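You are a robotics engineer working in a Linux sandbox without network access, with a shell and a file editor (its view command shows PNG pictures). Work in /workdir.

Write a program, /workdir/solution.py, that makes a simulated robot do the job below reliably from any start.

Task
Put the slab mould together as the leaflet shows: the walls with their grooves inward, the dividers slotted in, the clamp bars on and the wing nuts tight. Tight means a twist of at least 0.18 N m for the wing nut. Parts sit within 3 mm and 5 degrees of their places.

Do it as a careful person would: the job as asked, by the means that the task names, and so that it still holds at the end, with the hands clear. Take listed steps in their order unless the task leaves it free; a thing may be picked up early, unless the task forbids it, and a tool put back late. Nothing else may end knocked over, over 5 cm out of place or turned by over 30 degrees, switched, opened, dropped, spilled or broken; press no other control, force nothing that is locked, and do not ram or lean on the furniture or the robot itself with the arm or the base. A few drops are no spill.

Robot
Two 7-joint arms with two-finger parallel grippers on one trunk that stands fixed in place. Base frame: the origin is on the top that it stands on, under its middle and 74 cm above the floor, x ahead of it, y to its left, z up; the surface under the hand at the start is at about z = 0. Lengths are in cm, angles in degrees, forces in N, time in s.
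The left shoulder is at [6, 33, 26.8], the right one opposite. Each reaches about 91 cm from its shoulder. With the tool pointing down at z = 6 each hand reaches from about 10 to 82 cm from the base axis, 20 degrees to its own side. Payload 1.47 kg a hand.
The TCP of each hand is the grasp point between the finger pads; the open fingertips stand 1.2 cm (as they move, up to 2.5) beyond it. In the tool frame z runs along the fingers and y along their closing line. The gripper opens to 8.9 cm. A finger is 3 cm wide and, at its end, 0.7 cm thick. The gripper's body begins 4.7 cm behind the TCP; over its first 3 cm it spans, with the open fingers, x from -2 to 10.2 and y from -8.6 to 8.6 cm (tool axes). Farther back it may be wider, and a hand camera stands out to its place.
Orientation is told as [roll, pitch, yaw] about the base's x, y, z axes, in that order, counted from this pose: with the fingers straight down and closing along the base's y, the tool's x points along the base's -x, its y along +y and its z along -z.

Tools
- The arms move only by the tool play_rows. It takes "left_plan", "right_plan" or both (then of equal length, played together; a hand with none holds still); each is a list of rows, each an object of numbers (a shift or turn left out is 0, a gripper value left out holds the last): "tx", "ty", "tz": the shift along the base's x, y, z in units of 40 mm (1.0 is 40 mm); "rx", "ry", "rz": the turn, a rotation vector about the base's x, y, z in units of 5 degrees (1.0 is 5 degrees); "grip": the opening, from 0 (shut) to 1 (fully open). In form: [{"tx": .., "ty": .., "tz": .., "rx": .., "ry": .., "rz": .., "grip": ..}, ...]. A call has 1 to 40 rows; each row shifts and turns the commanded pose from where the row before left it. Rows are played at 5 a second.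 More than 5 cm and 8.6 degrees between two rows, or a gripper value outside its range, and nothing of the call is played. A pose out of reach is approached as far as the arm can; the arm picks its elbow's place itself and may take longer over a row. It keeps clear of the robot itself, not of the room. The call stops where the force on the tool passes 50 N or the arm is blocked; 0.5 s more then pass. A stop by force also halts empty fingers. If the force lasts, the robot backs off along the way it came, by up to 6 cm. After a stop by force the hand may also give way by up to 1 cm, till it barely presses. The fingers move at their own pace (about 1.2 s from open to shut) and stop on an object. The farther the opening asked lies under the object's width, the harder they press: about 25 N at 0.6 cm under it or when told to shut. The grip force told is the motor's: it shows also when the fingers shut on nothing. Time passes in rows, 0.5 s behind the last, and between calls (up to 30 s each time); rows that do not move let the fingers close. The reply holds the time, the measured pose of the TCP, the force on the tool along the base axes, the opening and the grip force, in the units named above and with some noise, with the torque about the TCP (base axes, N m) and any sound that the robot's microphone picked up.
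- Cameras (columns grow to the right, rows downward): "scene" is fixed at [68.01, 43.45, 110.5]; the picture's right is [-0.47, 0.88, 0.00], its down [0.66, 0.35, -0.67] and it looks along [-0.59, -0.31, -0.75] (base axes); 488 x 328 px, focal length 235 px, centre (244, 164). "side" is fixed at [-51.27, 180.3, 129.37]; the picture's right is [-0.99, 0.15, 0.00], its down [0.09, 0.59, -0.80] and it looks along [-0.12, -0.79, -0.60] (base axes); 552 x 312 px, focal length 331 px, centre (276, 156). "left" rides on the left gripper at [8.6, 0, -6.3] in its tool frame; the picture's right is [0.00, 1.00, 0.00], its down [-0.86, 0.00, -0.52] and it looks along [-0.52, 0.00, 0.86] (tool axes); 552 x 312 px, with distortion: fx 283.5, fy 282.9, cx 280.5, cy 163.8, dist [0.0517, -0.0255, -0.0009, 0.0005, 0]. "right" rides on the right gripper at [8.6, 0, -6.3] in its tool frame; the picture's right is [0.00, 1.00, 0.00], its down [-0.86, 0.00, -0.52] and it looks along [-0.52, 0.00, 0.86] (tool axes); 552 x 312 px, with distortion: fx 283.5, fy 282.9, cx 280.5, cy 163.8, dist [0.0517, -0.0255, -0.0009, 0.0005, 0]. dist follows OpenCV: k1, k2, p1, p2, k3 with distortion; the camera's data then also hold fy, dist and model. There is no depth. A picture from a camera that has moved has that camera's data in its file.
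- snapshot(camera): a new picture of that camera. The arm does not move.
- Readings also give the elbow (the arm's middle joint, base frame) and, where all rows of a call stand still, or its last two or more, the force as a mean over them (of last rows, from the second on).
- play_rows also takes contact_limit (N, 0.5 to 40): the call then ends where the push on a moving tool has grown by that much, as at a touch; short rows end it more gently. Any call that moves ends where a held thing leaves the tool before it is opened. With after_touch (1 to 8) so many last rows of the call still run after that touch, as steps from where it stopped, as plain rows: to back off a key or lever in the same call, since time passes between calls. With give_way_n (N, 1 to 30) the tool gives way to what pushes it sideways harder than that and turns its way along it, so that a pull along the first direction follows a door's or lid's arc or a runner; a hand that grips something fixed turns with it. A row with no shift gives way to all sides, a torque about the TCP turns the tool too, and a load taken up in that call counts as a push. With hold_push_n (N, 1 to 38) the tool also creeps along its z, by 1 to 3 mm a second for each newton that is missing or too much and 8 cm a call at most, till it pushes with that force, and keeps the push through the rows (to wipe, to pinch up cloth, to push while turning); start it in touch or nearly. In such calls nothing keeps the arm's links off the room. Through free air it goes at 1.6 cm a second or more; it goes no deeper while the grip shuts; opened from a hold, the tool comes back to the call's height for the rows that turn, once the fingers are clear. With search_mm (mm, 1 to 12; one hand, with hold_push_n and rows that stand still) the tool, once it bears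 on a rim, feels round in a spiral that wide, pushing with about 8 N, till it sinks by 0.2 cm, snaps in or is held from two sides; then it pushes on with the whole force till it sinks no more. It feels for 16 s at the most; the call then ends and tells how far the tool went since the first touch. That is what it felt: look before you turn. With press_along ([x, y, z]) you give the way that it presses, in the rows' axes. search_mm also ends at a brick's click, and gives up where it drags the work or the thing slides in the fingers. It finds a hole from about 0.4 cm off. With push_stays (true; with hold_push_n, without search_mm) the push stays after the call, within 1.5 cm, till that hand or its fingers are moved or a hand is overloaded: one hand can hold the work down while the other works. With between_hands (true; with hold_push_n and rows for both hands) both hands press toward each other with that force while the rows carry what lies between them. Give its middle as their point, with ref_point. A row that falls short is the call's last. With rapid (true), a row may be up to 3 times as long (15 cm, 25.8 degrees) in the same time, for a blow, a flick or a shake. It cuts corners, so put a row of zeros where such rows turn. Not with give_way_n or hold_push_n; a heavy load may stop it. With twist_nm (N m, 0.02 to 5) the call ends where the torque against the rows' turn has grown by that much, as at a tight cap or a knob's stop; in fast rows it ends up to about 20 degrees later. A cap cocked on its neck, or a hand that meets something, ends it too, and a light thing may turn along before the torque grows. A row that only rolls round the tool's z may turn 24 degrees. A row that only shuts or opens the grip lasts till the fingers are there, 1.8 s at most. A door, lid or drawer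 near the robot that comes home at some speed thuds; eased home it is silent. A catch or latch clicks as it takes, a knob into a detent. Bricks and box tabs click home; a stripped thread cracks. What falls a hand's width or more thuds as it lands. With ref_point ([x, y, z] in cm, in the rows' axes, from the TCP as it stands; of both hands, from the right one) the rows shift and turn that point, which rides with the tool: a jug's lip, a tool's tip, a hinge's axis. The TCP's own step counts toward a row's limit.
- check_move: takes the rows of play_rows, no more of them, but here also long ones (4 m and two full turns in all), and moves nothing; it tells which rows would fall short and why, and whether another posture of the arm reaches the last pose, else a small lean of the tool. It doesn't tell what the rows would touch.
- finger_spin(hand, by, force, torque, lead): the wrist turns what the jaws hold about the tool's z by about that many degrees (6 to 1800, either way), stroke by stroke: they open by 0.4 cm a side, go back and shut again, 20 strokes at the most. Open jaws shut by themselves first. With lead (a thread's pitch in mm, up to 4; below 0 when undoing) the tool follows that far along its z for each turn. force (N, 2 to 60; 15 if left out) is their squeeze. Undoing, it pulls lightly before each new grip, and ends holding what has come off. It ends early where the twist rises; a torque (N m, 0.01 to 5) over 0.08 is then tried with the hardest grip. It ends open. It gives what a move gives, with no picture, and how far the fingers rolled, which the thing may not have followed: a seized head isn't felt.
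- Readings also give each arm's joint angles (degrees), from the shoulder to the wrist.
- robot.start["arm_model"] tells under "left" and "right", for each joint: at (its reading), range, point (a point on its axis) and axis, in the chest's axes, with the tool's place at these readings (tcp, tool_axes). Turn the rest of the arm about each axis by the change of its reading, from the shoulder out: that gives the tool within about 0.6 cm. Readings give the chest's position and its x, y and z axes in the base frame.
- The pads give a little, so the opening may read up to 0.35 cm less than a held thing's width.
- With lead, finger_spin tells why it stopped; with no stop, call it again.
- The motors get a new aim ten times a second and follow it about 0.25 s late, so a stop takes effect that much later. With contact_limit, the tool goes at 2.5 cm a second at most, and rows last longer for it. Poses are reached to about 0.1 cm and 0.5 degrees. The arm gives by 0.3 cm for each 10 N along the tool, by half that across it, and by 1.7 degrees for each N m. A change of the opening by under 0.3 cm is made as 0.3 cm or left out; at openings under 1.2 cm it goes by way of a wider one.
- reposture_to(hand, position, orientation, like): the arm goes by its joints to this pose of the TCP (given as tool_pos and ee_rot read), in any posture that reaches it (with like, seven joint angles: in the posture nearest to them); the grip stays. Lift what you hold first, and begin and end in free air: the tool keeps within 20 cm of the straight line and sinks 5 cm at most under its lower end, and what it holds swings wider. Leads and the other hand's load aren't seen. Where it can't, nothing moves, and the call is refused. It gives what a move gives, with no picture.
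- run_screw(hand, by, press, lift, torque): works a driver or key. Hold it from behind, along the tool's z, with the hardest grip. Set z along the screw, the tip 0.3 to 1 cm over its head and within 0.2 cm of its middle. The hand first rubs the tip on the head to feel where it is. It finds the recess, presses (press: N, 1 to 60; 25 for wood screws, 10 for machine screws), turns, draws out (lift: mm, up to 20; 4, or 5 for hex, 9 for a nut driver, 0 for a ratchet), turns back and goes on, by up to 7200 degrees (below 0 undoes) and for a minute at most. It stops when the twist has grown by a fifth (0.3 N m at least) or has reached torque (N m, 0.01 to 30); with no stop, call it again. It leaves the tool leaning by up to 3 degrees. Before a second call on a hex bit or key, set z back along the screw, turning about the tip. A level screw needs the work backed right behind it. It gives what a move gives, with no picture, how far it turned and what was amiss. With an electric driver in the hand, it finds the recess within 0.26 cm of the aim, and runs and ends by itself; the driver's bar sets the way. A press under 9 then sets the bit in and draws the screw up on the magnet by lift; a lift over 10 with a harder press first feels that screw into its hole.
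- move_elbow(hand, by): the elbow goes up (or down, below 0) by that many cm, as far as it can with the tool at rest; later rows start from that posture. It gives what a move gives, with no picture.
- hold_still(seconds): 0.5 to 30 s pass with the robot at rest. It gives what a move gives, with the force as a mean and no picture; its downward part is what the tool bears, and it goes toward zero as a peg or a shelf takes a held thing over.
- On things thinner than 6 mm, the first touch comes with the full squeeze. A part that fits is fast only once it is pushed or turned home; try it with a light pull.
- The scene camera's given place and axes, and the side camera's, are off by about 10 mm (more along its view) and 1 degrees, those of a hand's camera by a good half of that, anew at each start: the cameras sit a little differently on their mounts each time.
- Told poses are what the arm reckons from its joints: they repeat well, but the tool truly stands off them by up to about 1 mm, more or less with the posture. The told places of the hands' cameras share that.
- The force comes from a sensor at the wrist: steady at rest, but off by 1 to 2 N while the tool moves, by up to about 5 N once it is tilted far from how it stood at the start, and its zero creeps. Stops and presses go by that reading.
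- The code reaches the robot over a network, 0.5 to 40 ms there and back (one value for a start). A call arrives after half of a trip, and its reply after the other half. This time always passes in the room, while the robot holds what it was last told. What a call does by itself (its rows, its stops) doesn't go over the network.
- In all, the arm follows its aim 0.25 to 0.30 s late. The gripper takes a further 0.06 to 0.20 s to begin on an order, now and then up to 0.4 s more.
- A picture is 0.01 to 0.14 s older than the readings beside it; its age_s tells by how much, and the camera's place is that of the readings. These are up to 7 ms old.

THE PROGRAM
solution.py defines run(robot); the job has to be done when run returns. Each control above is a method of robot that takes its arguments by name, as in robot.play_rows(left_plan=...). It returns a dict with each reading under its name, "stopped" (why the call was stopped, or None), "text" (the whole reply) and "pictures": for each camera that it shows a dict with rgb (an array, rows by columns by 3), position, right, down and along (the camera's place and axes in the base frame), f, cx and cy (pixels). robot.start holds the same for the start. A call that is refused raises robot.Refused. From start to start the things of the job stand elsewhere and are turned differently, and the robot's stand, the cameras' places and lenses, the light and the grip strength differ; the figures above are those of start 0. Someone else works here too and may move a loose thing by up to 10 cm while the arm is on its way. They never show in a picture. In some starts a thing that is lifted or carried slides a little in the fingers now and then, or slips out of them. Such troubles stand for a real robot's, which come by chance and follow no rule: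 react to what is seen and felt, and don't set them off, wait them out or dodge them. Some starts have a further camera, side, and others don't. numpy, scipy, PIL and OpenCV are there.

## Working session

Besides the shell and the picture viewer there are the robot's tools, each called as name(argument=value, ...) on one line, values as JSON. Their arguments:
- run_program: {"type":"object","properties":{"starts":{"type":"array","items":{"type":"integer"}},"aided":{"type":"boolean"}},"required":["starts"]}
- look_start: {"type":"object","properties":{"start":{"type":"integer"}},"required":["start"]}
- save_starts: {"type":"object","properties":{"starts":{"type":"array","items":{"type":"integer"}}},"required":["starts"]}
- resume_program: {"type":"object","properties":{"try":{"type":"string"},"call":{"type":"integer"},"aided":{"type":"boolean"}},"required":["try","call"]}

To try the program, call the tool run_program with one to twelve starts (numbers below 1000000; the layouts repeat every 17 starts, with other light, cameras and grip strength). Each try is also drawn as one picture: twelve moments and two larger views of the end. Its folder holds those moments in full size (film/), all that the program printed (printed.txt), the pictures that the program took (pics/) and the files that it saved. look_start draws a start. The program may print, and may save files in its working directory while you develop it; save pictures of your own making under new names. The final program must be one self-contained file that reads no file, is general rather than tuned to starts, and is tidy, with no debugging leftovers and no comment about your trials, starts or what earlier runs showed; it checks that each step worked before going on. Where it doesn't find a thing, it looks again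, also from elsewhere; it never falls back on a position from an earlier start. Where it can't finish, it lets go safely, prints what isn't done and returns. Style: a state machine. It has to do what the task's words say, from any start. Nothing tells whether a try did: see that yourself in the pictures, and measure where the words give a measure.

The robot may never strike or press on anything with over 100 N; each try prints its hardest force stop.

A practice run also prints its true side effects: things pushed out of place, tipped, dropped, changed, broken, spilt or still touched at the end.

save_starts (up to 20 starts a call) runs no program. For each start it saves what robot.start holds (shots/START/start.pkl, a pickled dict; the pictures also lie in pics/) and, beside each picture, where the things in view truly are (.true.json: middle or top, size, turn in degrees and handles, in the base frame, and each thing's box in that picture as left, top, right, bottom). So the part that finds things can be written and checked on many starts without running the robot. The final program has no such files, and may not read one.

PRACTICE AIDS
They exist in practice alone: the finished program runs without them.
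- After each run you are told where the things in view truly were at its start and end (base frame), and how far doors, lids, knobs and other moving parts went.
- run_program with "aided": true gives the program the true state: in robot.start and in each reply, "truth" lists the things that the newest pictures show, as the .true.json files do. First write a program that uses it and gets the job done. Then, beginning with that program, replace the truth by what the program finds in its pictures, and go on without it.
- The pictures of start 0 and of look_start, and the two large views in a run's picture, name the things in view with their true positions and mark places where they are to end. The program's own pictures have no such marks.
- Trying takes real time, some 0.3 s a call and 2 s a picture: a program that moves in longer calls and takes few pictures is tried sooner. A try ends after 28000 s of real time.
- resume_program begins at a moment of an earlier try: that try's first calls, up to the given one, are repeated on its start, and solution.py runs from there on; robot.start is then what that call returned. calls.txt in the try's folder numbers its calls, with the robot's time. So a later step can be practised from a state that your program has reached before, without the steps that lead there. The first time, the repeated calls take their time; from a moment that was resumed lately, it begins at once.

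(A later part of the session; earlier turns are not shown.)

run_program(starts=[52,53,55,56,59,60,61,62,63,64,65,67], aided=true)

```text
start 52: the program ran to its end; ended at 2836 s after 1670 calls; force stops 0; side effects: none; picture: runs/032_start52/film.png
truly, at the start (base frame, cm): slab mould base middle [60.2, -35.3, 4.7], turned -42.0 degrees; long wall middle [46.6, -17.0, 3.3], turned -135.0 degrees; short wall middle [39.5, -10.0, 3.3], turned -135.0 degrees; one-slot divider middle [72.7, -54.4, 3.0], turned -135.0 degrees; clamp bar middle [76.6, -62.6, 1.4], turned -135.0 degrees; long wall middle [50.1, -20.6, 3.3], turned -135.0 degrees; short wall middle [43.1, -13.5, 3.3], turned -135.0 degrees; one-slot divider middle [75.3, -57.0, 3.0], turned -135.0 degrees; clamp bar middle [80.3, -66.2, 1.4], turned -135.0 degrees; two-slot divider middle [70.0, -51.8, 3.0], turned -135.0 degrees; wing nut middle [42.8, -50.1, 0.6], turned 129.0 degrees; wing nut middle [27.1, -38.5, 0.6], turned 160.0 degrees; wing nut middle [42.5, 2.5, 0.6], turned -164.0 degrees; parts holder middle [42.7, -17.4, 1.0], turned -45.0 degrees; leaflet middle [78.0, -15.5, 13.3], turned -46.0 degrees
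truly, at the end (base frame, cm): slab mould base middle [60.2, -35.4, 4.7], turned -43.0 degrees; long wall middle [66.2, -28.9, 4.5], turned 137.0 degrees; short wall middle [66.9, -41.5, 4.5], turned 47.0 degrees; one-slot divider middle [58.2, -33.4, 4.8], turned -133.0 degrees; clamp bar middle [53.7, -29.3, 7.6], turned 47.0 degrees; long wall middle [54.3, -41.9, 4.5], turned -43.0 degrees; short wall middle [53.7, -29.2, 4.5], turned -133.0 degrees; one-slot divider middle [62.4, -37.3, 4.8], turned -133.0 degrees; clamp bar middle [66.9, -41.5, 7.6], turned 47.0 degrees; two-slot divider middle [60.3, -35.4, 4.8], turned 137.0 degrees; wing nut middle [74.3, -33.5, 9.2], turned -124.0 degrees; wing nut middle [46.1, -37.3, 9.2], turned -146.0 degrees
Setback: the clamp bar had to be pushed free.
Setback: the fingers missed the wing nut.
Setback: the fingers missed the wing nut.
Setback: the wing nut is not where it was.
The mould is put together.

start 53: the program ran to its end; ended at 3232 s after 1909 calls; force stops 0; side effects: none; picture: runs/032_start53/film.png
truly, at the start (base frame, cm): slab mould base middle [29.5, -2.3, 4.7], turned -85.0 degrees; long wall middle [35.9, 20.0, 3.3], turned -180.0 degrees; short wall middle [35.9, 30.0, 3.3], turned -180.0 degrees; one-slot divider middle [34.3, -24.2, 3.0], turned -177.0 degrees; clamp bar middle [31.7, -32.9, 1.4], turned -177.0 degrees; long wall middle [35.9, 15.0, 3.3], turned -180.0 degrees; short wall middle [35.9, 25.0, 3.3], turned -180.0 degrees; one-slot divider middle [34.5, -27.9, 3.0], turned -177.0 degrees; clamp bar middle [31.9, -38.1, 1.4], turned -177.0 degrees; two-slot divider middle [34.2, -20.5, 3.0], turned -177.0 degrees; wing nut middle [43.5, 36.3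, 0.6], turned 83.0 degrees; leaflet middle [58.8, -5.3, 13.3], turned -89.0 degrees; parts holder middle [31.6, -29.6, 1.0], turned -87.0 degrees; parts holder middle [32.9, 22.5, 1.0], turned -90.0 degrees; soap blackberry middle [42.4, -46.0, 1.4], turned -90.0 degrees; green cake slice middle [33.1, -48.6, 3.1], turned 90.0 degrees
truly, at the end (base frame, cm): slab mould base middle [29.3, -2.4, 4.7], turned -84.0 degrees; long wall middle [20.6, -3.3, 4.5], turned -85.0 degrees; short wall middle [30.2, -11.3, 4.5], turned 5.0 degrees; one-slot divider middle [29.6, -5.2, 4.8], turned -175.0 degrees; clamp bar middle [30.2, -11.3, 7.6], turned -175.0 degrees; long wall middle [38.1, -1.6, 4.5], turned 95.0 degrees; short wall middle [28.5, 6.6, 4.5], turned -174.0 degrees; one-slot divider middle [29.0, 0.5, 4.8], turned -175.0 degrees; clamp bar middle [28.5, 6.7, 7.6], turned -174.0 degrees; two-slot divider middle [29.3, -2.4, 4.8], turned 95.0 degrees; wing nut middle [41.1, -10.3, 9.2], turned -174.0 degrees; green cake slice middle [23.4, -58.4, 3.1], turned -90.0 degrees; pink cake slice middle [23.4, -48.6, 3.1], turned 90.0 degrees; cake stand middle [29.4, -77.0, 2.6], turned -90.0 degrees; pink cake slice middle [33.1, -58.4, 3.1], turned -90.0 degrees; green cake slice middle [33.1, -48.6, 3.1], turned 90.0 degrees
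truly, parts that move: window handle turns from 0 (shut) to 90 (open) degrees: 0 at the start, 0 to 0 on the way, 0 at the end; window sash turns from 0 (shut) to 80 (open) degrees: 0 at the start, 0 to 0 on the way, 0 at the end
Setback: the fingers missed the wing nut.
Setback: the fingers missed the wing nut.
Setback: the fingers missed the wing nut.
Setback: the wing nut slipped out of the right hand.
Setback: the wing nut is not where it was.
Setback: the wing nut did not go in.
The mould is put together.

start 55: the program ran to its end; ended at 3540 s after 2076 calls; force stops 0; side effects: none; picture: runs/032_start55/film.png
truly, at the start (base frame, cm): slab mould base middle [30.4, -13.5, 4.7], turned -90.0 degrees; long wall middle [31.6, 11.1, 3.3], turned 178.0 degrees; short wall middle [31.9, 21.1, 3.3], turned 178.0 degrees; one-slot divider middle [30.9, -33.9, 3.0], turned 180.0 degrees; clamp bar middle [27.9, -42.4, 1.4], turned -180.0 degrees; long wall middle [31.4, 6.1, 3.3], turned 178.0 degrees; short wall middle [31.7, 16.1, 3.3], turned 178.0 degrees; one-slot divider middle [30.9, -37.6, 3.0], turned 180.0 degrees; clamp bar middle [27.9, -47.6, 1.4], turned -180.0 degrees; two-slot divider middle [30.9, -30.2, 3.0], turned 180.0 degrees; wing nut middle [35.3, 27.3, 0.6], turned 11.0 degrees; leaflet middle [54.4, -13.0, 13.3], turned -90.0 degrees; parts holder middle [27.9, -39.2, 1.0], turned -90.0 degrees; soap blackberry middle [37.4, -56.0, 1.4], turned -90.0 degrees; green cake slice middle [28.1, -58.6, 3.1], turned 90.0 degrees; soap blackberry middle [37.4, -61.0, 1.4], turned -90.0 degrees
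truly, at the end (base frame, cm): slab mould base middle [30.4, -13.3, 4.7], turned -91.0 degrees; long wall middle [39.2, -13.4, 4.5], turned 89.0 degrees; short wall middle [30.3, -22.3, 4.5], turned -1.0 degrees; one-slot divider middle [30.4, -16.1, 4.8], turned -1.0 degrees; clamp bar middle [30.3, -22.3, 7.6], turned 179.0 degrees; long wall middle [21.6, -13.2, 4.5], turned -91.0 degrees; short wall middle [30.6, -4.3, 4.5], turned 180.0 degrees; one-slot divider middle [30.5, -10.4, 4.8], turned 179.0 degrees; clamp bar middle [30.6, -4.3, 7.6], turned -1.0 degrees; two-slot divider middle [30.4, -13.3, 4.8], turned 89.0 degrees; wing nut middle [19.5, -4.2, 9.2], turned 163.0 degrees; wing nut middle [41.3, -22.4, 9.2], turned -174.0 degrees; wing nut middle [41.5, -4.4, 9.2], turned -162.0 degrees; green cake slice middle [18.4, -68.4, 3.1], turned -90.0 degrees; pink cake slice middle [18.4, -58.6, 3.1], turned 90.0 degrees; pink cake slice middle [28.1, -68.4, 3.1], turned -90.0 degrees
truly, parts that move: window sash turns from 0 (shut) to 80 (open) degrees: 0 at the start, 0 to 0 on the way, 0 at the end
Setback: the long wall slipped out of the right hand.
Setback: the long wall did not go in.
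Setback: the wing nut slipped out of the right hand.
Setback: the fingers missed the wing nut.
Setback: the fingers missed the wing nut.
The mould is put together.

start 56: the program ran to its end; ended at 3196 s after 1868 calls; force stops 0; side effects: none; picture: runs/032_start56/film.png
truly, at the start (base frame, cm): slab mould base middle [31.6, -14.0, 4.7], turned -89.0 degrees; long wall middle [34.9, 8.3, 3.3], turned 179.0 degrees; short wall middle [35.1, 18.3, 3.3], turned 179.0 degrees; one-slot divider middle [35.1, -34.0, 3.0], turned 180.0 degrees; clamp bar middle [41.3, -42.2, 1.4], turned -6.0 degrees; long wall middle [34.8, 3.3, 3.3], turned 179.0 degrees; short wall middle [35.0, 13.3, 3.3], turned 179.0 degrees; one-slot divider middle [35.1, -37.7, 3.0], turned 180.0 degrees; clamp bar middle [37.2, -48.4, 1.4], turned -174.0 degrees; two-slot divider middle [35.1, -30.3, 3.0], turned 180.0 degrees; wing nut middle [39.1, 25.6, 0.6], turned -40.0 degrees; leaflet middle [58.6, -9.7, 13.3], turned -87.0 degrees; parts holder middle [32.1, -39.3, 1.0], turned -90.0 degrees; green cake slice middle [33.1, -58.6, 3.1], turned 90.0 degrees; soap blackberry middle [42.4, -56.0, 1.4], turned -90.0 degrees; parts holder middle [32.0, 10.9, 1.0], turned -91.0 degrees
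truly, at the end (base frame, cm): slab mould base middle [31.3, -14.0, 4.7], turned -90.0 degrees; long wall middle [40.1, -13.9, 4.5], turned 90.0 degrees; short wall middle [31.4, -22.9, 4.5], turned 0.0 degrees; one-slot divider middle [31.4, -16.7, 4.8], turned 180.0 degrees; clamp bar middle [31.4, -23.0, 7.6], turned 0.0 degrees; long wall middle [22.5, -13.9, 4.5], turned -90.0 degrees; short wall middle [31.4, -4.9, 4.5], turned 180.0 degrees; one-slot divider middle [31.4, -11.0, 4.8], turned 180.0 degrees; clamp bar middle [31.4, -4.9, 7.6], turned 180.0 degrees; two-slot divider middle [31.3, -13.9, 4.8], turned -90.0 degrees; wing nut middle [42.3, -5.0, 9.2], turned -166.0 degrees; wing nut middle [42.3, -23.0, 9.2], turned -113.0 degrees; green cake slice middle [23.4, -68.4, 3.1], turned -90.0 degrees; pink cake slice middle [23.4, -58.6, 3.1], turned 90.0 degrees; pink cake slice middle [33.1, -68.4, 3.1], turned -90.0 degrees; green cake slice middle [33.1, -58.6, 3.1], turned 90.0 degrees
truly, parts that move: window handle turns from 0 (shut) to 90 (open) degrees: 0 at the start, 0 to 0 on the way, 0 at the end
Setback: the long wall did not go in.
Setback: the fingers met something at the wing nut.
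Setback: the wing nut slipped out of the left hand.
Setback: the wing nut slipped out of the left hand.
The mould is put together.

start 59: the program ran to its end; ended at 2600 s after 1488 calls; force stops 0; side effects: none; picture: runs/032_start59/film.png
truly, at the start (base frame, cm): slab mould base middle [29.5, -13.7, 4.7], turned -89.0 degrees; long wall middle [35.2, 9.0, 3.3], turned -176.0 degrees; short wall middle [34.5, 19.0, 3.3], turned -176.0 degrees; one-slot divider middle [36.5, -33.8, 3.0], turned 178.0 degrees; clamp bar middle [33.2, -42.2, 1.4], turned 178.0 degrees; long wall middle [35.5, 4.0, 3.3], turned -176.0 degrees; short wall middle [34.8, 14.0, 3.3], turned -176.0 degrees; one-slot divider middle [36.4, -37.5, 3.0], turned 178.0 degrees; clamp bar middle [33.0, -47.4, 1.4], turned 178.0 degrees; two-slot divider middle [36.7, -30.1, 3.0], turned 178.0 degrees; wing nut middle [22.2, 19.6, 1.4], turned -52.0 degrees; wing nut middle [31.6, 27.3, 0.6], turned -30.0 degrees; parts holder middle [33.3, -39.0, 1.0], turned -92.0 degrees; parts holder middle [32.0, 11.3, 1.0], turned -86.0 degrees; soap blackberry middle [42.4, -56.0, 1.4], turned -90.0 degrees; leaflet middle [59.8, -14.7, 13.3], turned -91.0 degrees
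truly, at the end (base frame, cm): slab mould base middle [29.4, -13.7, 4.7], turned -89.0 degrees; long wall middle [38.3, -13.5, 4.5], turned 91.0 degrees; short wall middle [29.6, -22.7, 4.5], turned 1.0 degrees; one-slot divider middle [29.5, -16.5, 4.8], turned 1.0 degrees; clamp bar middle [29.6, -22.6, 7.6], turned -179.0 degrees; long wall middle [20.6, -13.7, 4.5], turned -89.0 degrees; short wall middle [29.4, -4.6, 4.5], turned -179.0 degrees; one-slot divider middle [29.4, -10.8, 4.8], turned -179.0 degrees; clamp bar middle [29.4, -4.6, 7.6], turned -180.0 degrees; two-slot divider middle [29.5, -13.6, 4.8], turned -89.0 degrees; wing nut middle [40.5, -22.6, 9.2], turned -110.0 degrees; wing nut middle [40.3, -4.6, 9.2], turned -163.0 degrees; green cake slice middle [23.4, -68.4, 3.1], turned -90.0 degrees; pink cake slice middle [23.4, -58.6, 3.1], turned 90.0 degrees; pink cake slice middle [33.1, -68.4, 3.1], turned -90.0 degrees; green cake slice middle [33.1, -58.6, 3.1], turned 90.0 degrees
Setback: the fingers missed the wing nut.
Setback: the fingers missed the wing nut.
Setback: the wing nut is not where it was.
The mould is put together.

start 60: the program ran to its end; ended at 3324 s after 1956 calls; force stops 0; side effects: none; picture: runs/032_start60/film.png
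truly, at the start (base frame, cm): slab mould base middle [34.2, -12.7, 4.7], turned -180.0 degrees; long wall middle [35.9, 10.0, 3.3], turned -180.0 degrees; short wall middle [35.9, 20.0, 3.3], turned -180.0 degrees; one-slot divider middle [32.1, -34.1, 3.0], turned -180.0 degrees; clamp bar middle [29.1, -42.6, 1.4], turned -180.0 degrees; long wall middle [35.9, 5.0, 3.3], turned -180.0 degrees; short wall middle [35.9, 15.0, 3.3], turned -180.0 degrees; one-slot divider middle [32.1, -37.8, 3.0], turned -180.0 degrees; clamp bar middle [29.1, -47.8, 1.4], turned -180.0 degrees; two-slot divider middle [32.1, -30.4, 3.0], turned -180.0 degrees; soap blackberry middle [42.4, -56.0, 1.4], turned -90.0 degrees; green cake slice middle [33.1, -58.6, 3.1], turned 90.0 degrees; soap blackberry middle [42.4, -61.0, 1.4], turned -90.0 degrees; leaflet middle [58.9, -25.8, 13.3], turned -90.0 degrees; big soap raspberry middle [42.4, -66.0, 1.4], turned -90.0 degrees; parts holder middle [29.1, -39.4, 1.0], turned -90.0 degrees
truly, at the end (base frame, cm): slab mould base middle [34.0, -12.6, 4.7], turned -178.0 degrees; long wall middle [34.3, -21.4, 4.5], turned 1.0 degrees; short wall middle [25.1, -12.9, 4.5], turned -88.0 degrees; one-slot divider middle [31.2, -12.7, 4.8], turned -88.0 degrees; clamp bar middle [43.1, -12.3, 7.6], turned -88.0 degrees; long wall middle [33.8, -3.8, 4.5], turned -179.0 degrees; short wall middle [43.1, -12.4, 4.5], turned 91.0 degrees; one-slot divider middle [36.9, -12.6, 4.8], turned -88.0 degrees; clamp bar middle [25.1, -12.9, 7.6], turned 92.0 degrees; two-slot divider middle [34.1, -12.6, 4.8], turned 1.0 degrees; wing nut middle [24.7, -1.9, 9.2], turned -35.0 degrees; wing nut middle [43.3, -23.4, 9.2], turned -103.0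 degrees; green cake slice middle [23.4, -68.4, 3.1], turned -90.0 degrees; pink cake slice middle [23.4, -58.6, 3.1], turned 90.0 degrees; pink cake slice middle [33.1, -68.4, 3.1], turned -90.0 degrees; green cake slice middle [33.1, -58.6, 3.1], turned 90.0 degrees
truly, parts that move: window handle turns from 0 (shut) to 90 (open) degrees: 0 at the start, 0 to 0 on the way, 0 at the end
Setback: the long wall slipped out of the right hand.
Setback: the short wall slipped out of the right hand.
Setback: the clamp bar did not go in.
Setback: the clamp bar slipped out of the right hand.
The mould is put together.

start 61: the program ran to its end; ended at 3182 s after 1965 calls; force stops 0; side effects: none; picture: runs/032_start61/film.png
truly, at the start (base frame, cm): slab mould base middle [30.4, -12.7, 4.7], turned -93.0 degrees; long wall middle [35.9, 10.0, 3.3], turned -180.0 degrees; short wall middle [35.9, 20.0, 3.3], turned -180.0 degrees; one-slot divider middle [35.9, -33.9, 3.0], turned -180.0 degrees; clamp bar middle [32.9, -42.4, 1.4], turned -180.0 degrees; long wall middle [35.9, 5.0, 3.3], turned -180.0 degrees; short wall middle [35.9, 15.0, 3.3], turned -180.0 degrees; one-slot divider middle [35.9, -37.6, 3.0], turned -180.0 degrees; clamp bar middle [32.9, -47.6, 1.4], turned -180.0 degrees; two-slot divider middle [35.9, -30.2, 3.0], turned -180.0 degrees; leaflet middle [59.7, -13.2, 13.3], turned -88.0 degrees; soap blackberry middle [42.4, -56.0, 1.4], turned -90.0 degrees; green cake slice middle [33.1, -58.6, 3.1], turned 90.0 degrees; soap blackberry middle [42.4, -61.0, 1.4], turned -90.0 degrees; parts holder middle [32.9, 12.5, 1.0], turned -90.0 degrees; parts holder middle [32.9, -39.2, 1.0], turned -90.0 degrees
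truly, at the end (base frame, cm): slab mould base middle [30.1, -12.4, 4.7], turned -93.0 degrees; long wall middle [39.6, -12.9, 4.5], turned 87.0 degrees; short wall middle [29.6, -21.4, 4.5], turned -3.0 degrees; one-slot divider middle [30.3, -9.5, 4.8], turned 177.0 degrees; clamp bar middle [29.7, -21.4, 7.6], turned 177.0 degrees; long wall middle [21.3, -11.9, 4.5], turned -93.0 degrees; short wall middle [30.6, -3.4, 4.5], turned 177.0 degrees; one-slot divider middle [30.0, -15.3, 4.8], turned -3.0 degrees; clamp bar middle [30.8, -3.4, 7.6], turned 177.0 degrees; two-slot divider middle [30.1, -12.4, 4.8], turned -93.0 degrees; wing nut middle [41.6, -4.0, 9.3], turned 23.0 degrees; wing nut middle [40.6, -22.0, 9.3], turned 89.0 degrees; green cake slice middle [23.4, -68.4, 3.1], turned -90.0 degrees; pink cake slice middle [23.4, -58.6, 3.1], turned 90.0 degrees; pink cake slice middle [33.1, -68.4, 3.1], turned -90.0 degrees; green cake slice middle [33.1, -58.6, 3.1], turned 90.0 degrees
truly, parts that move: window sash turns from 0 (shut) to 80 (open) degrees: 0 at the start, 0 to 0 on the way, 0 at the end
Setback: the wing nut slipped out of the right hand.
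Setback: the wing nut did not go in.
Setback: the wing nut did not go in.
Setback: the wing nut slipped out of the left hand.
The mould is put together.

start 62: the program ran to its end; ended at 3522 s after 1877 calls; force stops 0; side effects: none; picture: runs/032_start62/film.png
truly, at the start (base frame, cm): slab mould base middle [32.8, -21.9, 4.7], turned -88.0 degrees; long wall middle [35.9, 0.0, 3.3], turned 180.0 degrees; short wall middle [35.9, 10.0, 3.3], turned 180.0 degrees; one-slot divider middle [34.4, -43.9, 3.0], turned 180.0 degrees; clamp bar middle [31.4, -52.4, 1.4], turned 180.0 degrees; long wall middle [35.9, -5.0, 3.3], turned 180.0 degrees; short wall middle [35.9, 5.0, 3.3], turned 180.0 degrees; one-slot divider middle [34.4, -47.6, 3.0], turned 180.0 degrees; clamp bar middle [31.4, -57.6, 1.4], turned 180.0 degrees; two-slot divider middle [34.4, -40.2, 3.0], turned 180.0 degrees; parts holder middle [31.4, -49.2, 1.0], turned -90.0 degrees; parts holder middle [32.9, 2.5, 1.0], turned -90.0 degrees; leaflet middle [59.4, -23.0, 13.3], turned -90.0 degrees; green cake slice middle [33.1, -68.6, 3.1], turned 90.0 degrees; soap blackberry middle [42.4, -66.0, 1.4], turned -90.0 degrees; pink cake slice middle [23.4, -68.6, 3.1], turned 90.0 degrees
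truly, at the end (base frame, cm): slab mould base middle [32.7, -21.9, 4.7], turned -88.0 degrees; long wall middle [41.6, -21.6, 4.5], turned 92.0 degrees; short wall middle [33.0, -30.9, 4.5], turned 2.0 degrees; one-slot divider middle [32.9, -24.7, 4.8], turned -178.0 degrees; clamp bar middle [33.1, -30.9, 7.6], turned -179.0 degrees; long wall middle [23.9, -22.1, 4.5], turned -88.0 degrees; short wall middle [32.5, -12.9, 4.5], turned -178.0 degrees; one-slot divider middle [32.7, -19.0, 4.8], turned -178.0 degrees; clamp bar middle [32.5, -12.9, 7.6], turned -178.0 degrees; two-slot divider middle [32.8, -21.9, 4.8], turned 92.0 degrees; wing nut middle [21.5, -13.2, 9.3], turned -90.0 degrees; wing nut middle [44.0, -30.6, 9.3], turned 0.0 degrees; wing nut middle [31.2, -39.3, 1.4], turned 132.0 degrees; parts holder middle [31.4, -49.2, 1.0], turned -90.0 degrees; leaflet middle [59.4, -23.0, 13.3], turned -90.0 degrees; green cake slice middle [33.1, -68.6, 3.1], turned 90.0 degrees
Setback: the long wall did not go in.
Setback: the fingers missed the wing nut.
Setback: the wing nut slipped out of the left hand.
Setback: the wing nut did not go in.
Setback: the wing nut did not go in.
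Setback: no way was found to fetch a wing nut.
Setback: no way was found to fetch a wing nut.
Setback: the wing nut slipped out of the right hand.
Setback: the wing nut is not where it was.
Setback: the wing nut is not where it was.
Setback: no way was found to fetch a wing nut.
Setback: no way was found to fetch a wing nut.
Setback: no way was found to fetch a wing nut.

start 63: the program ran to its end; ended at 3053 s after 2009 calls; force stops 1, the hardest at 50 N; side effects: none; picture: runs/032_start63/film.png
truly, at the start (base frame, cm): slab mould base middle [30.9, -11.6, 4.7], turned -89.0 degrees; long wall middle [35.9, 10.0, 3.3], turned 180.0 degrees; short wall middle [35.9, 20.0, 3.3], turned 180.0 degrees; one-slot divider middle [34.0, -33.1, 3.0], turned -177.0 degrees; clamp bar middle [31.6, -41.8, 1.4], turned -177.0 degrees; long wall middle [35.9, 5.0, 3.3], turned 180.0 degrees; short wall middle [35.9, 15.0, 3.3], turned 180.0 degrees; one-slot divider middle [34.3, -36.8, 3.0], turned -177.0 degrees; clamp bar middle [27.1, -49.7, 1.6], turned -163.0 degrees; two-slot divider middle [33.8, -29.4, 3.0], turned -177.0 degrees; leaflet middle [58.9, -15.2, 13.3], turned -93.0 degrees; parts holder middle [31.4, -38.6, 1.0], turned -87.0 degrees; parts holder middle [32.9, 12.5, 1.0], turned -90.0 degrees; soap blackberry middle [41.9, -54.8, 1.4], turned -87.0 degrees; green cake slice middle [32.7, -58.0, 3.1], turned 93.0 degrees; soap blackberry middle [42.2, -59.8, 1.4], turned -87.0 degrees
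truly, at the end (base frame, cm): slab mould base middle [30.9, -11.6, 4.7], turned -89.0 degrees; long wall middle [39.7, -11.3, 4.5], turned 91.0 degrees; short wall middle [31.1, -20.5, 4.5], turned 1.0 degrees; one-slot divider middle [31.0, -14.3, 4.8], turned -179.0 degrees; clamp bar middle [30.7, -2.5, 7.6], turned -179.0 degrees; long wall middle [22.1, -11.7, 4.5], turned -89.0 degrees; short wall middle [30.7, -2.5, 4.5], turned -178.0 degrees; one-slot divider middle [30.9, -8.6, 4.8], turned -179.0 degrees; clamp bar middle [26.2, -50.1, 1.6], turned -162.0 degrees; two-slot divider middle [30.9, -11.5, 4.8], turned 91.0 degrees; wing nut middle [10.5, -4.3, 0.6], turned 92.0 degrees; green cake slice middle [23.6, -68.3, 3.1], turned -87.0 degrees; pink cake slice middle [23.0, -58.5, 3.1], turned 93.0 degrees; pink cake slice middle [33.3, -67.7, 3.1], turned -87.0 degrees; green cake slice middle [32.7, -58.0, 3.1], turned 93.0 degrees; cake parts tray middle [32.8, -62.8, 0.6], turned -87.0 degrees
Setback: the long wall did not go in.
Setback: the right hand met something on its way.
Setback: the clamp bar did not go in.
Setback: the clamp bar did not go in.
Setback: the clamp bar did not go in.
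Setback: the clamp bar did not go in.
Setback: the clamp bar did not go in.
Setback: the clamp bar did not go in.
Setback: the clamp bar did not go in.
Setback: the clamp bar did not go in.
Setback: the clamp bar did not go in.
Not done: clamp bar, wing nut, wing nut, wing nut, wing nut, tightening the wing nuts.

start 64: the program ran to its end; ended at 1819 s after 908 calls; force stops 0; side effects: none; picture: runs/032_start64/film.png
truly, at the start (base frame, cm): slab mould base middle [30.0, 27.8, 4.7], turned -91.0 degrees; long wall middle [35.9, 50.0, 3.3], turned 180.0 degrees; short wall middle [35.9, 60.0, 3.3], turned 180.0 degrees; one-slot divider middle [35.9, 6.1, 3.0], turned -180.0 degrees; clamp bar middle [32.9, -2.4, 1.4], turned -180.0 degrees; long wall middle [35.9, 45.0, 3.3], turned 180.0 degrees; short wall middle [35.9, 55.0, 3.3], turned 180.0 degrees; one-slot divider middle [35.9, 2.4, 3.0], turned -180.0 degrees; clamp bar middle [26.5, -10.7, 1.6], turned -167.0 degrees; two-slot divider middle [35.9, 9.8, 3.0], turned -180.0 degrees; wing nut middle [19.3, 66.6, 0.6], turned 4.0 degrees; wing nut middle [20.7, 44.2, 1.4], turned 32.0 degrees; wing nut middle [22.9, 60.9, 1.4], turned -6.0 degrees; wing nut middle [2.7, 45.0, 0.6], turned -163.0 degrees; parts holder middle [32.9, 0.8, 1.0], turned -90.0 degrees; soap blackberry middle [42.4, -16.0, 1.4], turned -90.0 degrees
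truly, at the end (base frame, cm): slab mould base middle [30.0, 27.8, 4.7], turned -91.0 degrees; long wall middle [38.8, 27.7, 4.5], turned 89.0 degrees; short wall middle [30.2, 36.8, 4.5], turned 179.0 degrees; one-slot divider middle [30.0, 25.0, 4.8], turned 179.0 degrees; clamp bar middle [29.9, 18.8, 7.6], turned 179.0 degrees; long wall middle [21.2, 28.0, 4.5], turned -91.0 degrees; short wall middle [29.9, 18.8, 4.5], turned -1.0 degrees; one-slot divider middle [30.1, 30.7, 4.8], turned 179.0 degrees; clamp bar middle [30.3, 36.9, 7.6], turned -1.0 degrees; two-slot divider middle [30.0, 27.9, 4.8], turned 89.0 degrees; wing nut middle [38.6, 14.0, 1.1], turned -143.0 degrees; cake stand middle [29.4, -47.0, 2.6], turned -90.0 degrees; parts holder middle [32.9, 52.5, 1.0], turned -90.0 degrees
Setback: the fingers missed the base's rail.
Setback: the wing nut slipped out of the left hand.
Setback: the wing nut is not where it was.
Setback: the wing nut is not where it was.
Setback: the wing nut is not where it was.
Setback: the wing nut is not where it was.
Setback: the wing nut is not where it was.
Setback: the wing nut is not where it was.
Setback: the wing nut is not where it was.
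Setback: the wing nut is not where it was.
Not done: wing nut, wing nut, wing nut, wing nut, tightening the wing nuts.

start 65: the program ran to its end; ended at 2710 s after 1641 calls; force stops 0; side effects: none; picture: runs/032_start65/film.png
truly, at the start (base frame, cm): slab mould base middle [32.1, 7.3, 4.7], turned -86.0 degrees; long wall middle [36.6, 30.9, 3.3], turned -179.0 degrees; short wall middle [36.5, 40.9, 3.3], turned -179.0 degrees; one-slot divider middle [34.6, -13.5, 3.0], turned 178.0 degrees; clamp bar middle [31.3, -21.9, 1.4], turned 178.0 degrees; long wall middle [36.6, 25.9, 3.3], turned -179.0 degrees; short wall middle [36.5, 35.9, 3.3], turned -179.0 degrees; one-slot divider middle [34.5, -17.2, 3.0], turned 178.0 degrees; clamp bar middle [32.7, -27.3, 1.4], turned -174.0 degrees; two-slot divider middle [34.8, -9.8, 3.0], turned 178.0 degrees; wing nut middle [38.6, 48.6, 0.6], turned 177.0 degrees; leaflet middle [59.4, 7.0, 13.3], turned -90.0 degrees; parts holder middle [33.6, 33.4, 1.0], turned -89.0 degrees; parts holder middle [31.5, -18.6, 1.0], turned -92.0 degrees; green cake slice middle [33.1, -38.6, 3.1], turned 90.0 degrees
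truly, at the end (base frame, cm): slab mould base middle [32.0, 7.4, 4.7], turned -86.0 degrees; long wall middle [23.3, 6.8, 4.5], turned -86.0 degrees; short wall middle [32.7, -1.6, 4.5], turned 3.0 degrees; one-slot divider middle [32.3, 4.5, 4.8], turned 4.0 degrees; clamp bar middle [32.7, -1.6, 7.6], turned -177.0 degrees; long wall middle [40.9, 7.9, 4.5], turned 94.0 degrees; short wall middle [31.5, 16.4, 4.5], turned -176.0 degrees; one-slot divider middle [31.9, 10.2, 4.8], turned 4.0 degrees; clamp bar middle [31.6, 16.3, 7.6], turned -176.0 degrees; two-slot divider middle [32.1, 7.3, 4.8], turned -86.0 degrees; wing nut middle [21.6, -2.3, 9.2], turned -62.0 degrees; cake stand middle [29.4, -67.0, 2.6], turned -90.0 degrees; green cake slice middle [23.4, -48.4, 3.1], turned -90.0 degrees; pink cake slice middle [33.1, -48.4, 3.1], turned -90.0 degrees; pink cake slice middle [23.4, -38.6, 3.1], turned 90.0 degrees
Setback: the wing nut slipped out of the left hand.
Setback: the wing nut is not where it was.
The mould is put together.

start 67: the program ran to its end; ended at 3179 s after 1642 calls; force stops 0; side effects: none; picture: runs/032_start67/film.png
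truly, at the start (base frame, cm): slab mould base middle [33.4, -32.2, 4.7], turned -92.0 degrees; long wall middle [35.9, -10.0, 3.3], turned 180.0 degrees; short wall middle [35.9, 0.0, 3.3], turned 180.0 degrees; one-slot divider middle [36.9, -53.8, 3.0], turned -180.0 degrees; clamp bar middle [33.9, -62.4, 1.4], turned -180.0 degrees; long wall middle [35.9, -15.0, 3.3], turned 180.0 degrees; short wall middle [35.9, -5.0, 3.3], turned 180.0 degrees; one-slot divider middle [36.9, -57.5, 3.0], turned -180.0 degrees; clamp bar middle [43.4, -69.7, 1.4], turned 178.0 degrees; two-slot divider middle [36.9, -50.1, 3.0], turned -180.0 degrees; parts holder middle [32.9, -7.5, 1.0], turned -90.0 degrees; parts holder middle [33.9, -59.1, 1.0], turned -90.0 degrees; leaflet middle [59.4, -33.0, 13.3], turned -90.0 degrees; soap blackberry middle [42.4, -76.0, 1.4], turned -90.0 degrees; green cake slice middle [33.1, -78.6, 3.1], turned 90.0 degrees; pink cake slice middle [23.4, -78.6, 3.1], turned 90.0 degrees
truly, at the end (base frame, cm): slab mould base middle [33.3, -32.2, 4.7], turned -93.0 degrees; long wall middle [42.2, -32.6, 4.5], turned 87.0 degrees; short wall middle [33.0, -41.2, 4.5], turned -3.0 degrees; one-slot divider middle [33.6, -29.4, 4.8], turned 177.0 degrees; clamp bar middle [33.8, -23.2, 7.6], turned 177.0 degrees; long wall middle [24.6, -31.8, 4.5], turned -93.0 degrees; short wall middle [33.8, -23.2, 4.5], turned 177.0 degrees; one-slot divider middle [33.3, -35.1, 4.8], turned 177.0 degrees; clamp bar middle [33.0, -41.1, 7.6], turned -3.0 degrees; two-slot divider middle [33.4, -32.2, 4.8], turned 87.0 degrees; wing nut middle [44.7, -23.7, 9.3], turned -4.0 degrees; wing nut middle [38.5, -1.4, 1.4], turned -104.0 degrees; wing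 nut middle [43.9, -41.6, 9.3], turned 145.0 degrees; pink cake slice middle [23.4, -78.6, 3.1], turned 90.0 degrees; green cake slice middle [33.1, -78.6, 3.1], turned 90.0 degrees; green cake slice middle [23.4, -88.4, 3.1], turned -90.0 degrees
Setback: the wing nut slipped out of the right hand.
Setback: the wing nut slipped out of the right hand.
Setback: the wing nut slipped out of the right hand.
Setback: the fingers met something at the wing nut.
Setback: the wing nut slipped out of the right hand.
Setback: the wing nut slipped out of the left hand.
Setback: the fingers missed the wing nut.
Setback: the fingers missed the wing nut.
Setback: the fingers met something at the wing nut.
Setback: the wing nut slipped out of the left hand.
Setback: the fingers missed the wing nut.
Not done: wing nut, tightening the wing nuts.
```

```bash
cd /workdir && for s in 52 53 55 56 59 60 61 62 63 64 65 67; do echo "--- $s"; awk '/^== /{st=$2; c=$4} /plan wing/{pl=$0} /gripped|taken/{g=$2" "$3} /TROUBLE/{print "  ",c,st,$0," | last grip",g}' runs/032_start$s/out.txt | sed 's/TROUBLE//; s/  */ /g' | cut -c1-130 | uniq -f2 -c; done
```

```text
--- 52
      1  69 survey the right hand did not arrive: it fell short | last grip 
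      1  654 push_part the clamp bar had to be pushed free | last grip 2.28 (array([-1.2,
      1  1016 pick_up the fingers missed the wing nut | last grip 2.28 3.5274879642806596
      1  1027 pick_up the fingers missed the wing nut | last grip 2.28 3.5204030326778684
      1  1031 hover the wing nut is not where it was | last grip 2.28 3.5204030326778684
--- 53
      1  682 pick_up the fingers missed the wing nut | last grip 2.28 3.541570191070281
      1  692 pick_up the fingers missed the wing nut | last grip 1.76 3.538551179932152
      1  702 pick_up the fingers missed the wing nut | last grip 1.76 3.5456797931398016
      1  739 set_level the wing nut slipped out of the right hand | last grip 0.36 (array([-0.2,
      1  1003 hover the wing nut is not where it was | last grip 0.4 (array([0.6,
      1  1317 seat the wing nut did not go in | last grip 0.4 (array([-0.5,
--- 55
      1  188 pick_up the long wall slipped out of the right hand | last grip 1.2 1.2
      1  254 seat the long wall did not go in | last grip 1.2 1.2
      1  937 pick_up the wing nut slipped out of the right hand | last grip 3.53 3.5255469357333533
      1  1472 pick_up the fingers missed the wing nut | last grip 2.27 3.544084056065497
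      1  1484 pick_up the fingers missed the wing nut | last grip 2.24 3.544270914415647
--- 56
      1  204 seat the long wall did not go in | last grip 1.2 1.2
      1  1085 reach_down the fingers met something at the wing nut | last grip 0.39 (array([-2.5,
      1  1262 pick_up the wing nut slipped out of the left hand | last grip 1.15 2.966517145230159
      1  1293 lay_down the wing nut slipped out of the left hand | last grip 1.13 3.3157641547028396
--- 59
      1  981 pick_up the fingers missed the wing nut | last grip 2.24 3.552987338555833
      1  994 pick_up the fingers missed the wing nut | last grip 1.72 3.547507517904302
      1  998 hover the wing nut is not where it was | last grip 1.72 3.547507517904302
--- 60
      1  179 set_level the long wall slipped out of the right hand | last grip 1.21 1.2
      1  360 line_up the short wall slipped out of the right hand | last grip 1.21 1.2
      1  714 seat the clamp bar did not go in | last grip 2.2 2.2
      1  825 set_level the clamp bar slipped out of the right hand | last grip 2.2 2.2
--- 61
      1  695 pick_up the wing nut slipped out of the right hand | last grip 3.51 3.5412624947912366
      2  787 seat the wing nut did not go in | last grip 0.36 (array([
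      1  1457 pick_up the wing nut slipped out of the left hand | last grip 2.13 3.3494908222963047
--- 62
      1  205 seat the long wall did not go in | last grip 1.21 1.2
      1  932 pick_up the fingers missed the wing nut | last grip 1.56 3.5611097733943335
      1  973 lay_down the wing nut slipped out of the left hand | last grip 1.21 2.337828897799477
      2  1305 seat the wing nut did not go in | last grip 0.39 (array([0.6,
      2  1586 choose no way was found to fetch a wing nut | last grip 0.35 0.37
      1  1679 lay_down the wing nut slipped out of the right hand | last grip 3.55 3.599203807308802
      2  1792 hover the wing nut is not where it was | last grip 3.55 3.599203807308802
      3  1852 choose no way was found to fetch a wing nut | last grip 3.55 3.599203807308802
--- 63
      1  212 seat the long wall did not go in | last grip 1.2 1.2
      1  444 let_go the right hand met something on its way | last grip 1.2 1.2
      9  729 seat the clamp bar did not go in | last grip 2.2 2.2
--- 64
      1  110 make_room the fingers missed the base's rail | last grip 
      1  658 hand_over the wing nut slipped out of the left hand | last grip 3.47 3.541535910835689
      8  675 hover the wing nut is not where it was | last grip 3.47 3.541535910835689
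--- 65
      1  1075 pick_up the wing nut slipped out of the left hand | last grip 3.55 3.6130701676789485
      1  1087 hover the wing nut is not where it was | last grip 3.55 3.6130701676789485
--- 67
      1  879 pick_up the wing nut slipped out of the right hand | last grip 1.21 2.6925450602958705
      1  944 set_level the wing nut slipped out of the right hand | last grip 0.39 (array([0.9,
      1  1045 set_level the wing nut slipped out of the right hand | last grip 0.35 (array([-1.1,
      1  1068 reach_down the fingers met something at the wing nut | last grip 0.35 (array([-1.1,
      1  1108 set_level the wing nut slipped out of the right hand | last grip 0.39 (array([
      1  1487 hand_over the wing nut slipped out of the left hand | last grip 3.55 3.5446748624577102
      1  1523 pick_up the fingers missed the wing nut | last grip 2.26 3.540236684080331
      1  1536 pick_up the fingers missed the wing nut | last grip 2.22 3.5434933779510063
      1  1545 reach_down the fingers met something at the wing nut | last grip 2.22 3.5434933779510063
      1  1607 hand_over the wing nut slipped out of the left hand | last grip 3.51 3.5431215330796686
      1  1634 pick_up the fingers missed the wing nut | last grip 0.0 3.4730357325216517
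```

```bash
cd /workdir; wc -l src/*; cat lg.sh; cat res.sh; cat build.sh
```

```text
   120 src/a_head.py
    85 src/b_boxes.py
   311 src/c_arm.py
   181 src/d_parts.py
   206 src/e_camera.py
   190 src/f_find.py
   118 src/f_nuts.py
   127 src/f_strays.py
    98 src/fa_mould.py
   217 src/g_room.py
   288 src/ga_grips.py
   697 src/h_job.py
  2638 total
#!/bin/bash
# compact log: lg.sh RUN [from-call] [grep -v pattern]
sed -e 's/np.float64(\([^)]*\))/\1/g; s/array(\(\[[^]]*\]\))/\1/g; s/  */ /g; s/\[ /[/g; s/ ,/,/g; s/ \]/]/g' runs/$1/out.txt | awk -v c=${2:-0} '/^== /{on=($4>=c)} on' | grep -v -E "reposture|notches|singles|standing|^ ?$|^== carry${3:+|$3}" | cut -c1-${W:-200}
#!/bin/bash
# usage: res.sh RUN CALL [exp]  -> solution.py that resumes there
cd /workdir; python - "$1" "$2" <<'P'
import pickle,sys
S=pickle.load(open(f'runs/{sys.argv[1]}/states.pkl','rb')); c=int(sys.argv[2])
open('tmp/resume.py','w').write(f'\nRESUME=({c},{S[c]!r})\n')
P
./build.sh devlog.py tmp/resume.py ${3:-exp5.py}
#!/bin/bash
# usage: build.sh [extra dev files]; without extras: the final program (log lines stripped)
cd /workdir
if [ $# -eq 0 ]; then cat src/*.py | grep -v '^\s*log(' > solution.py; else cat src/*.py "$@" > solution.py; fi
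cat src/*.py > tmp/lib.py
```

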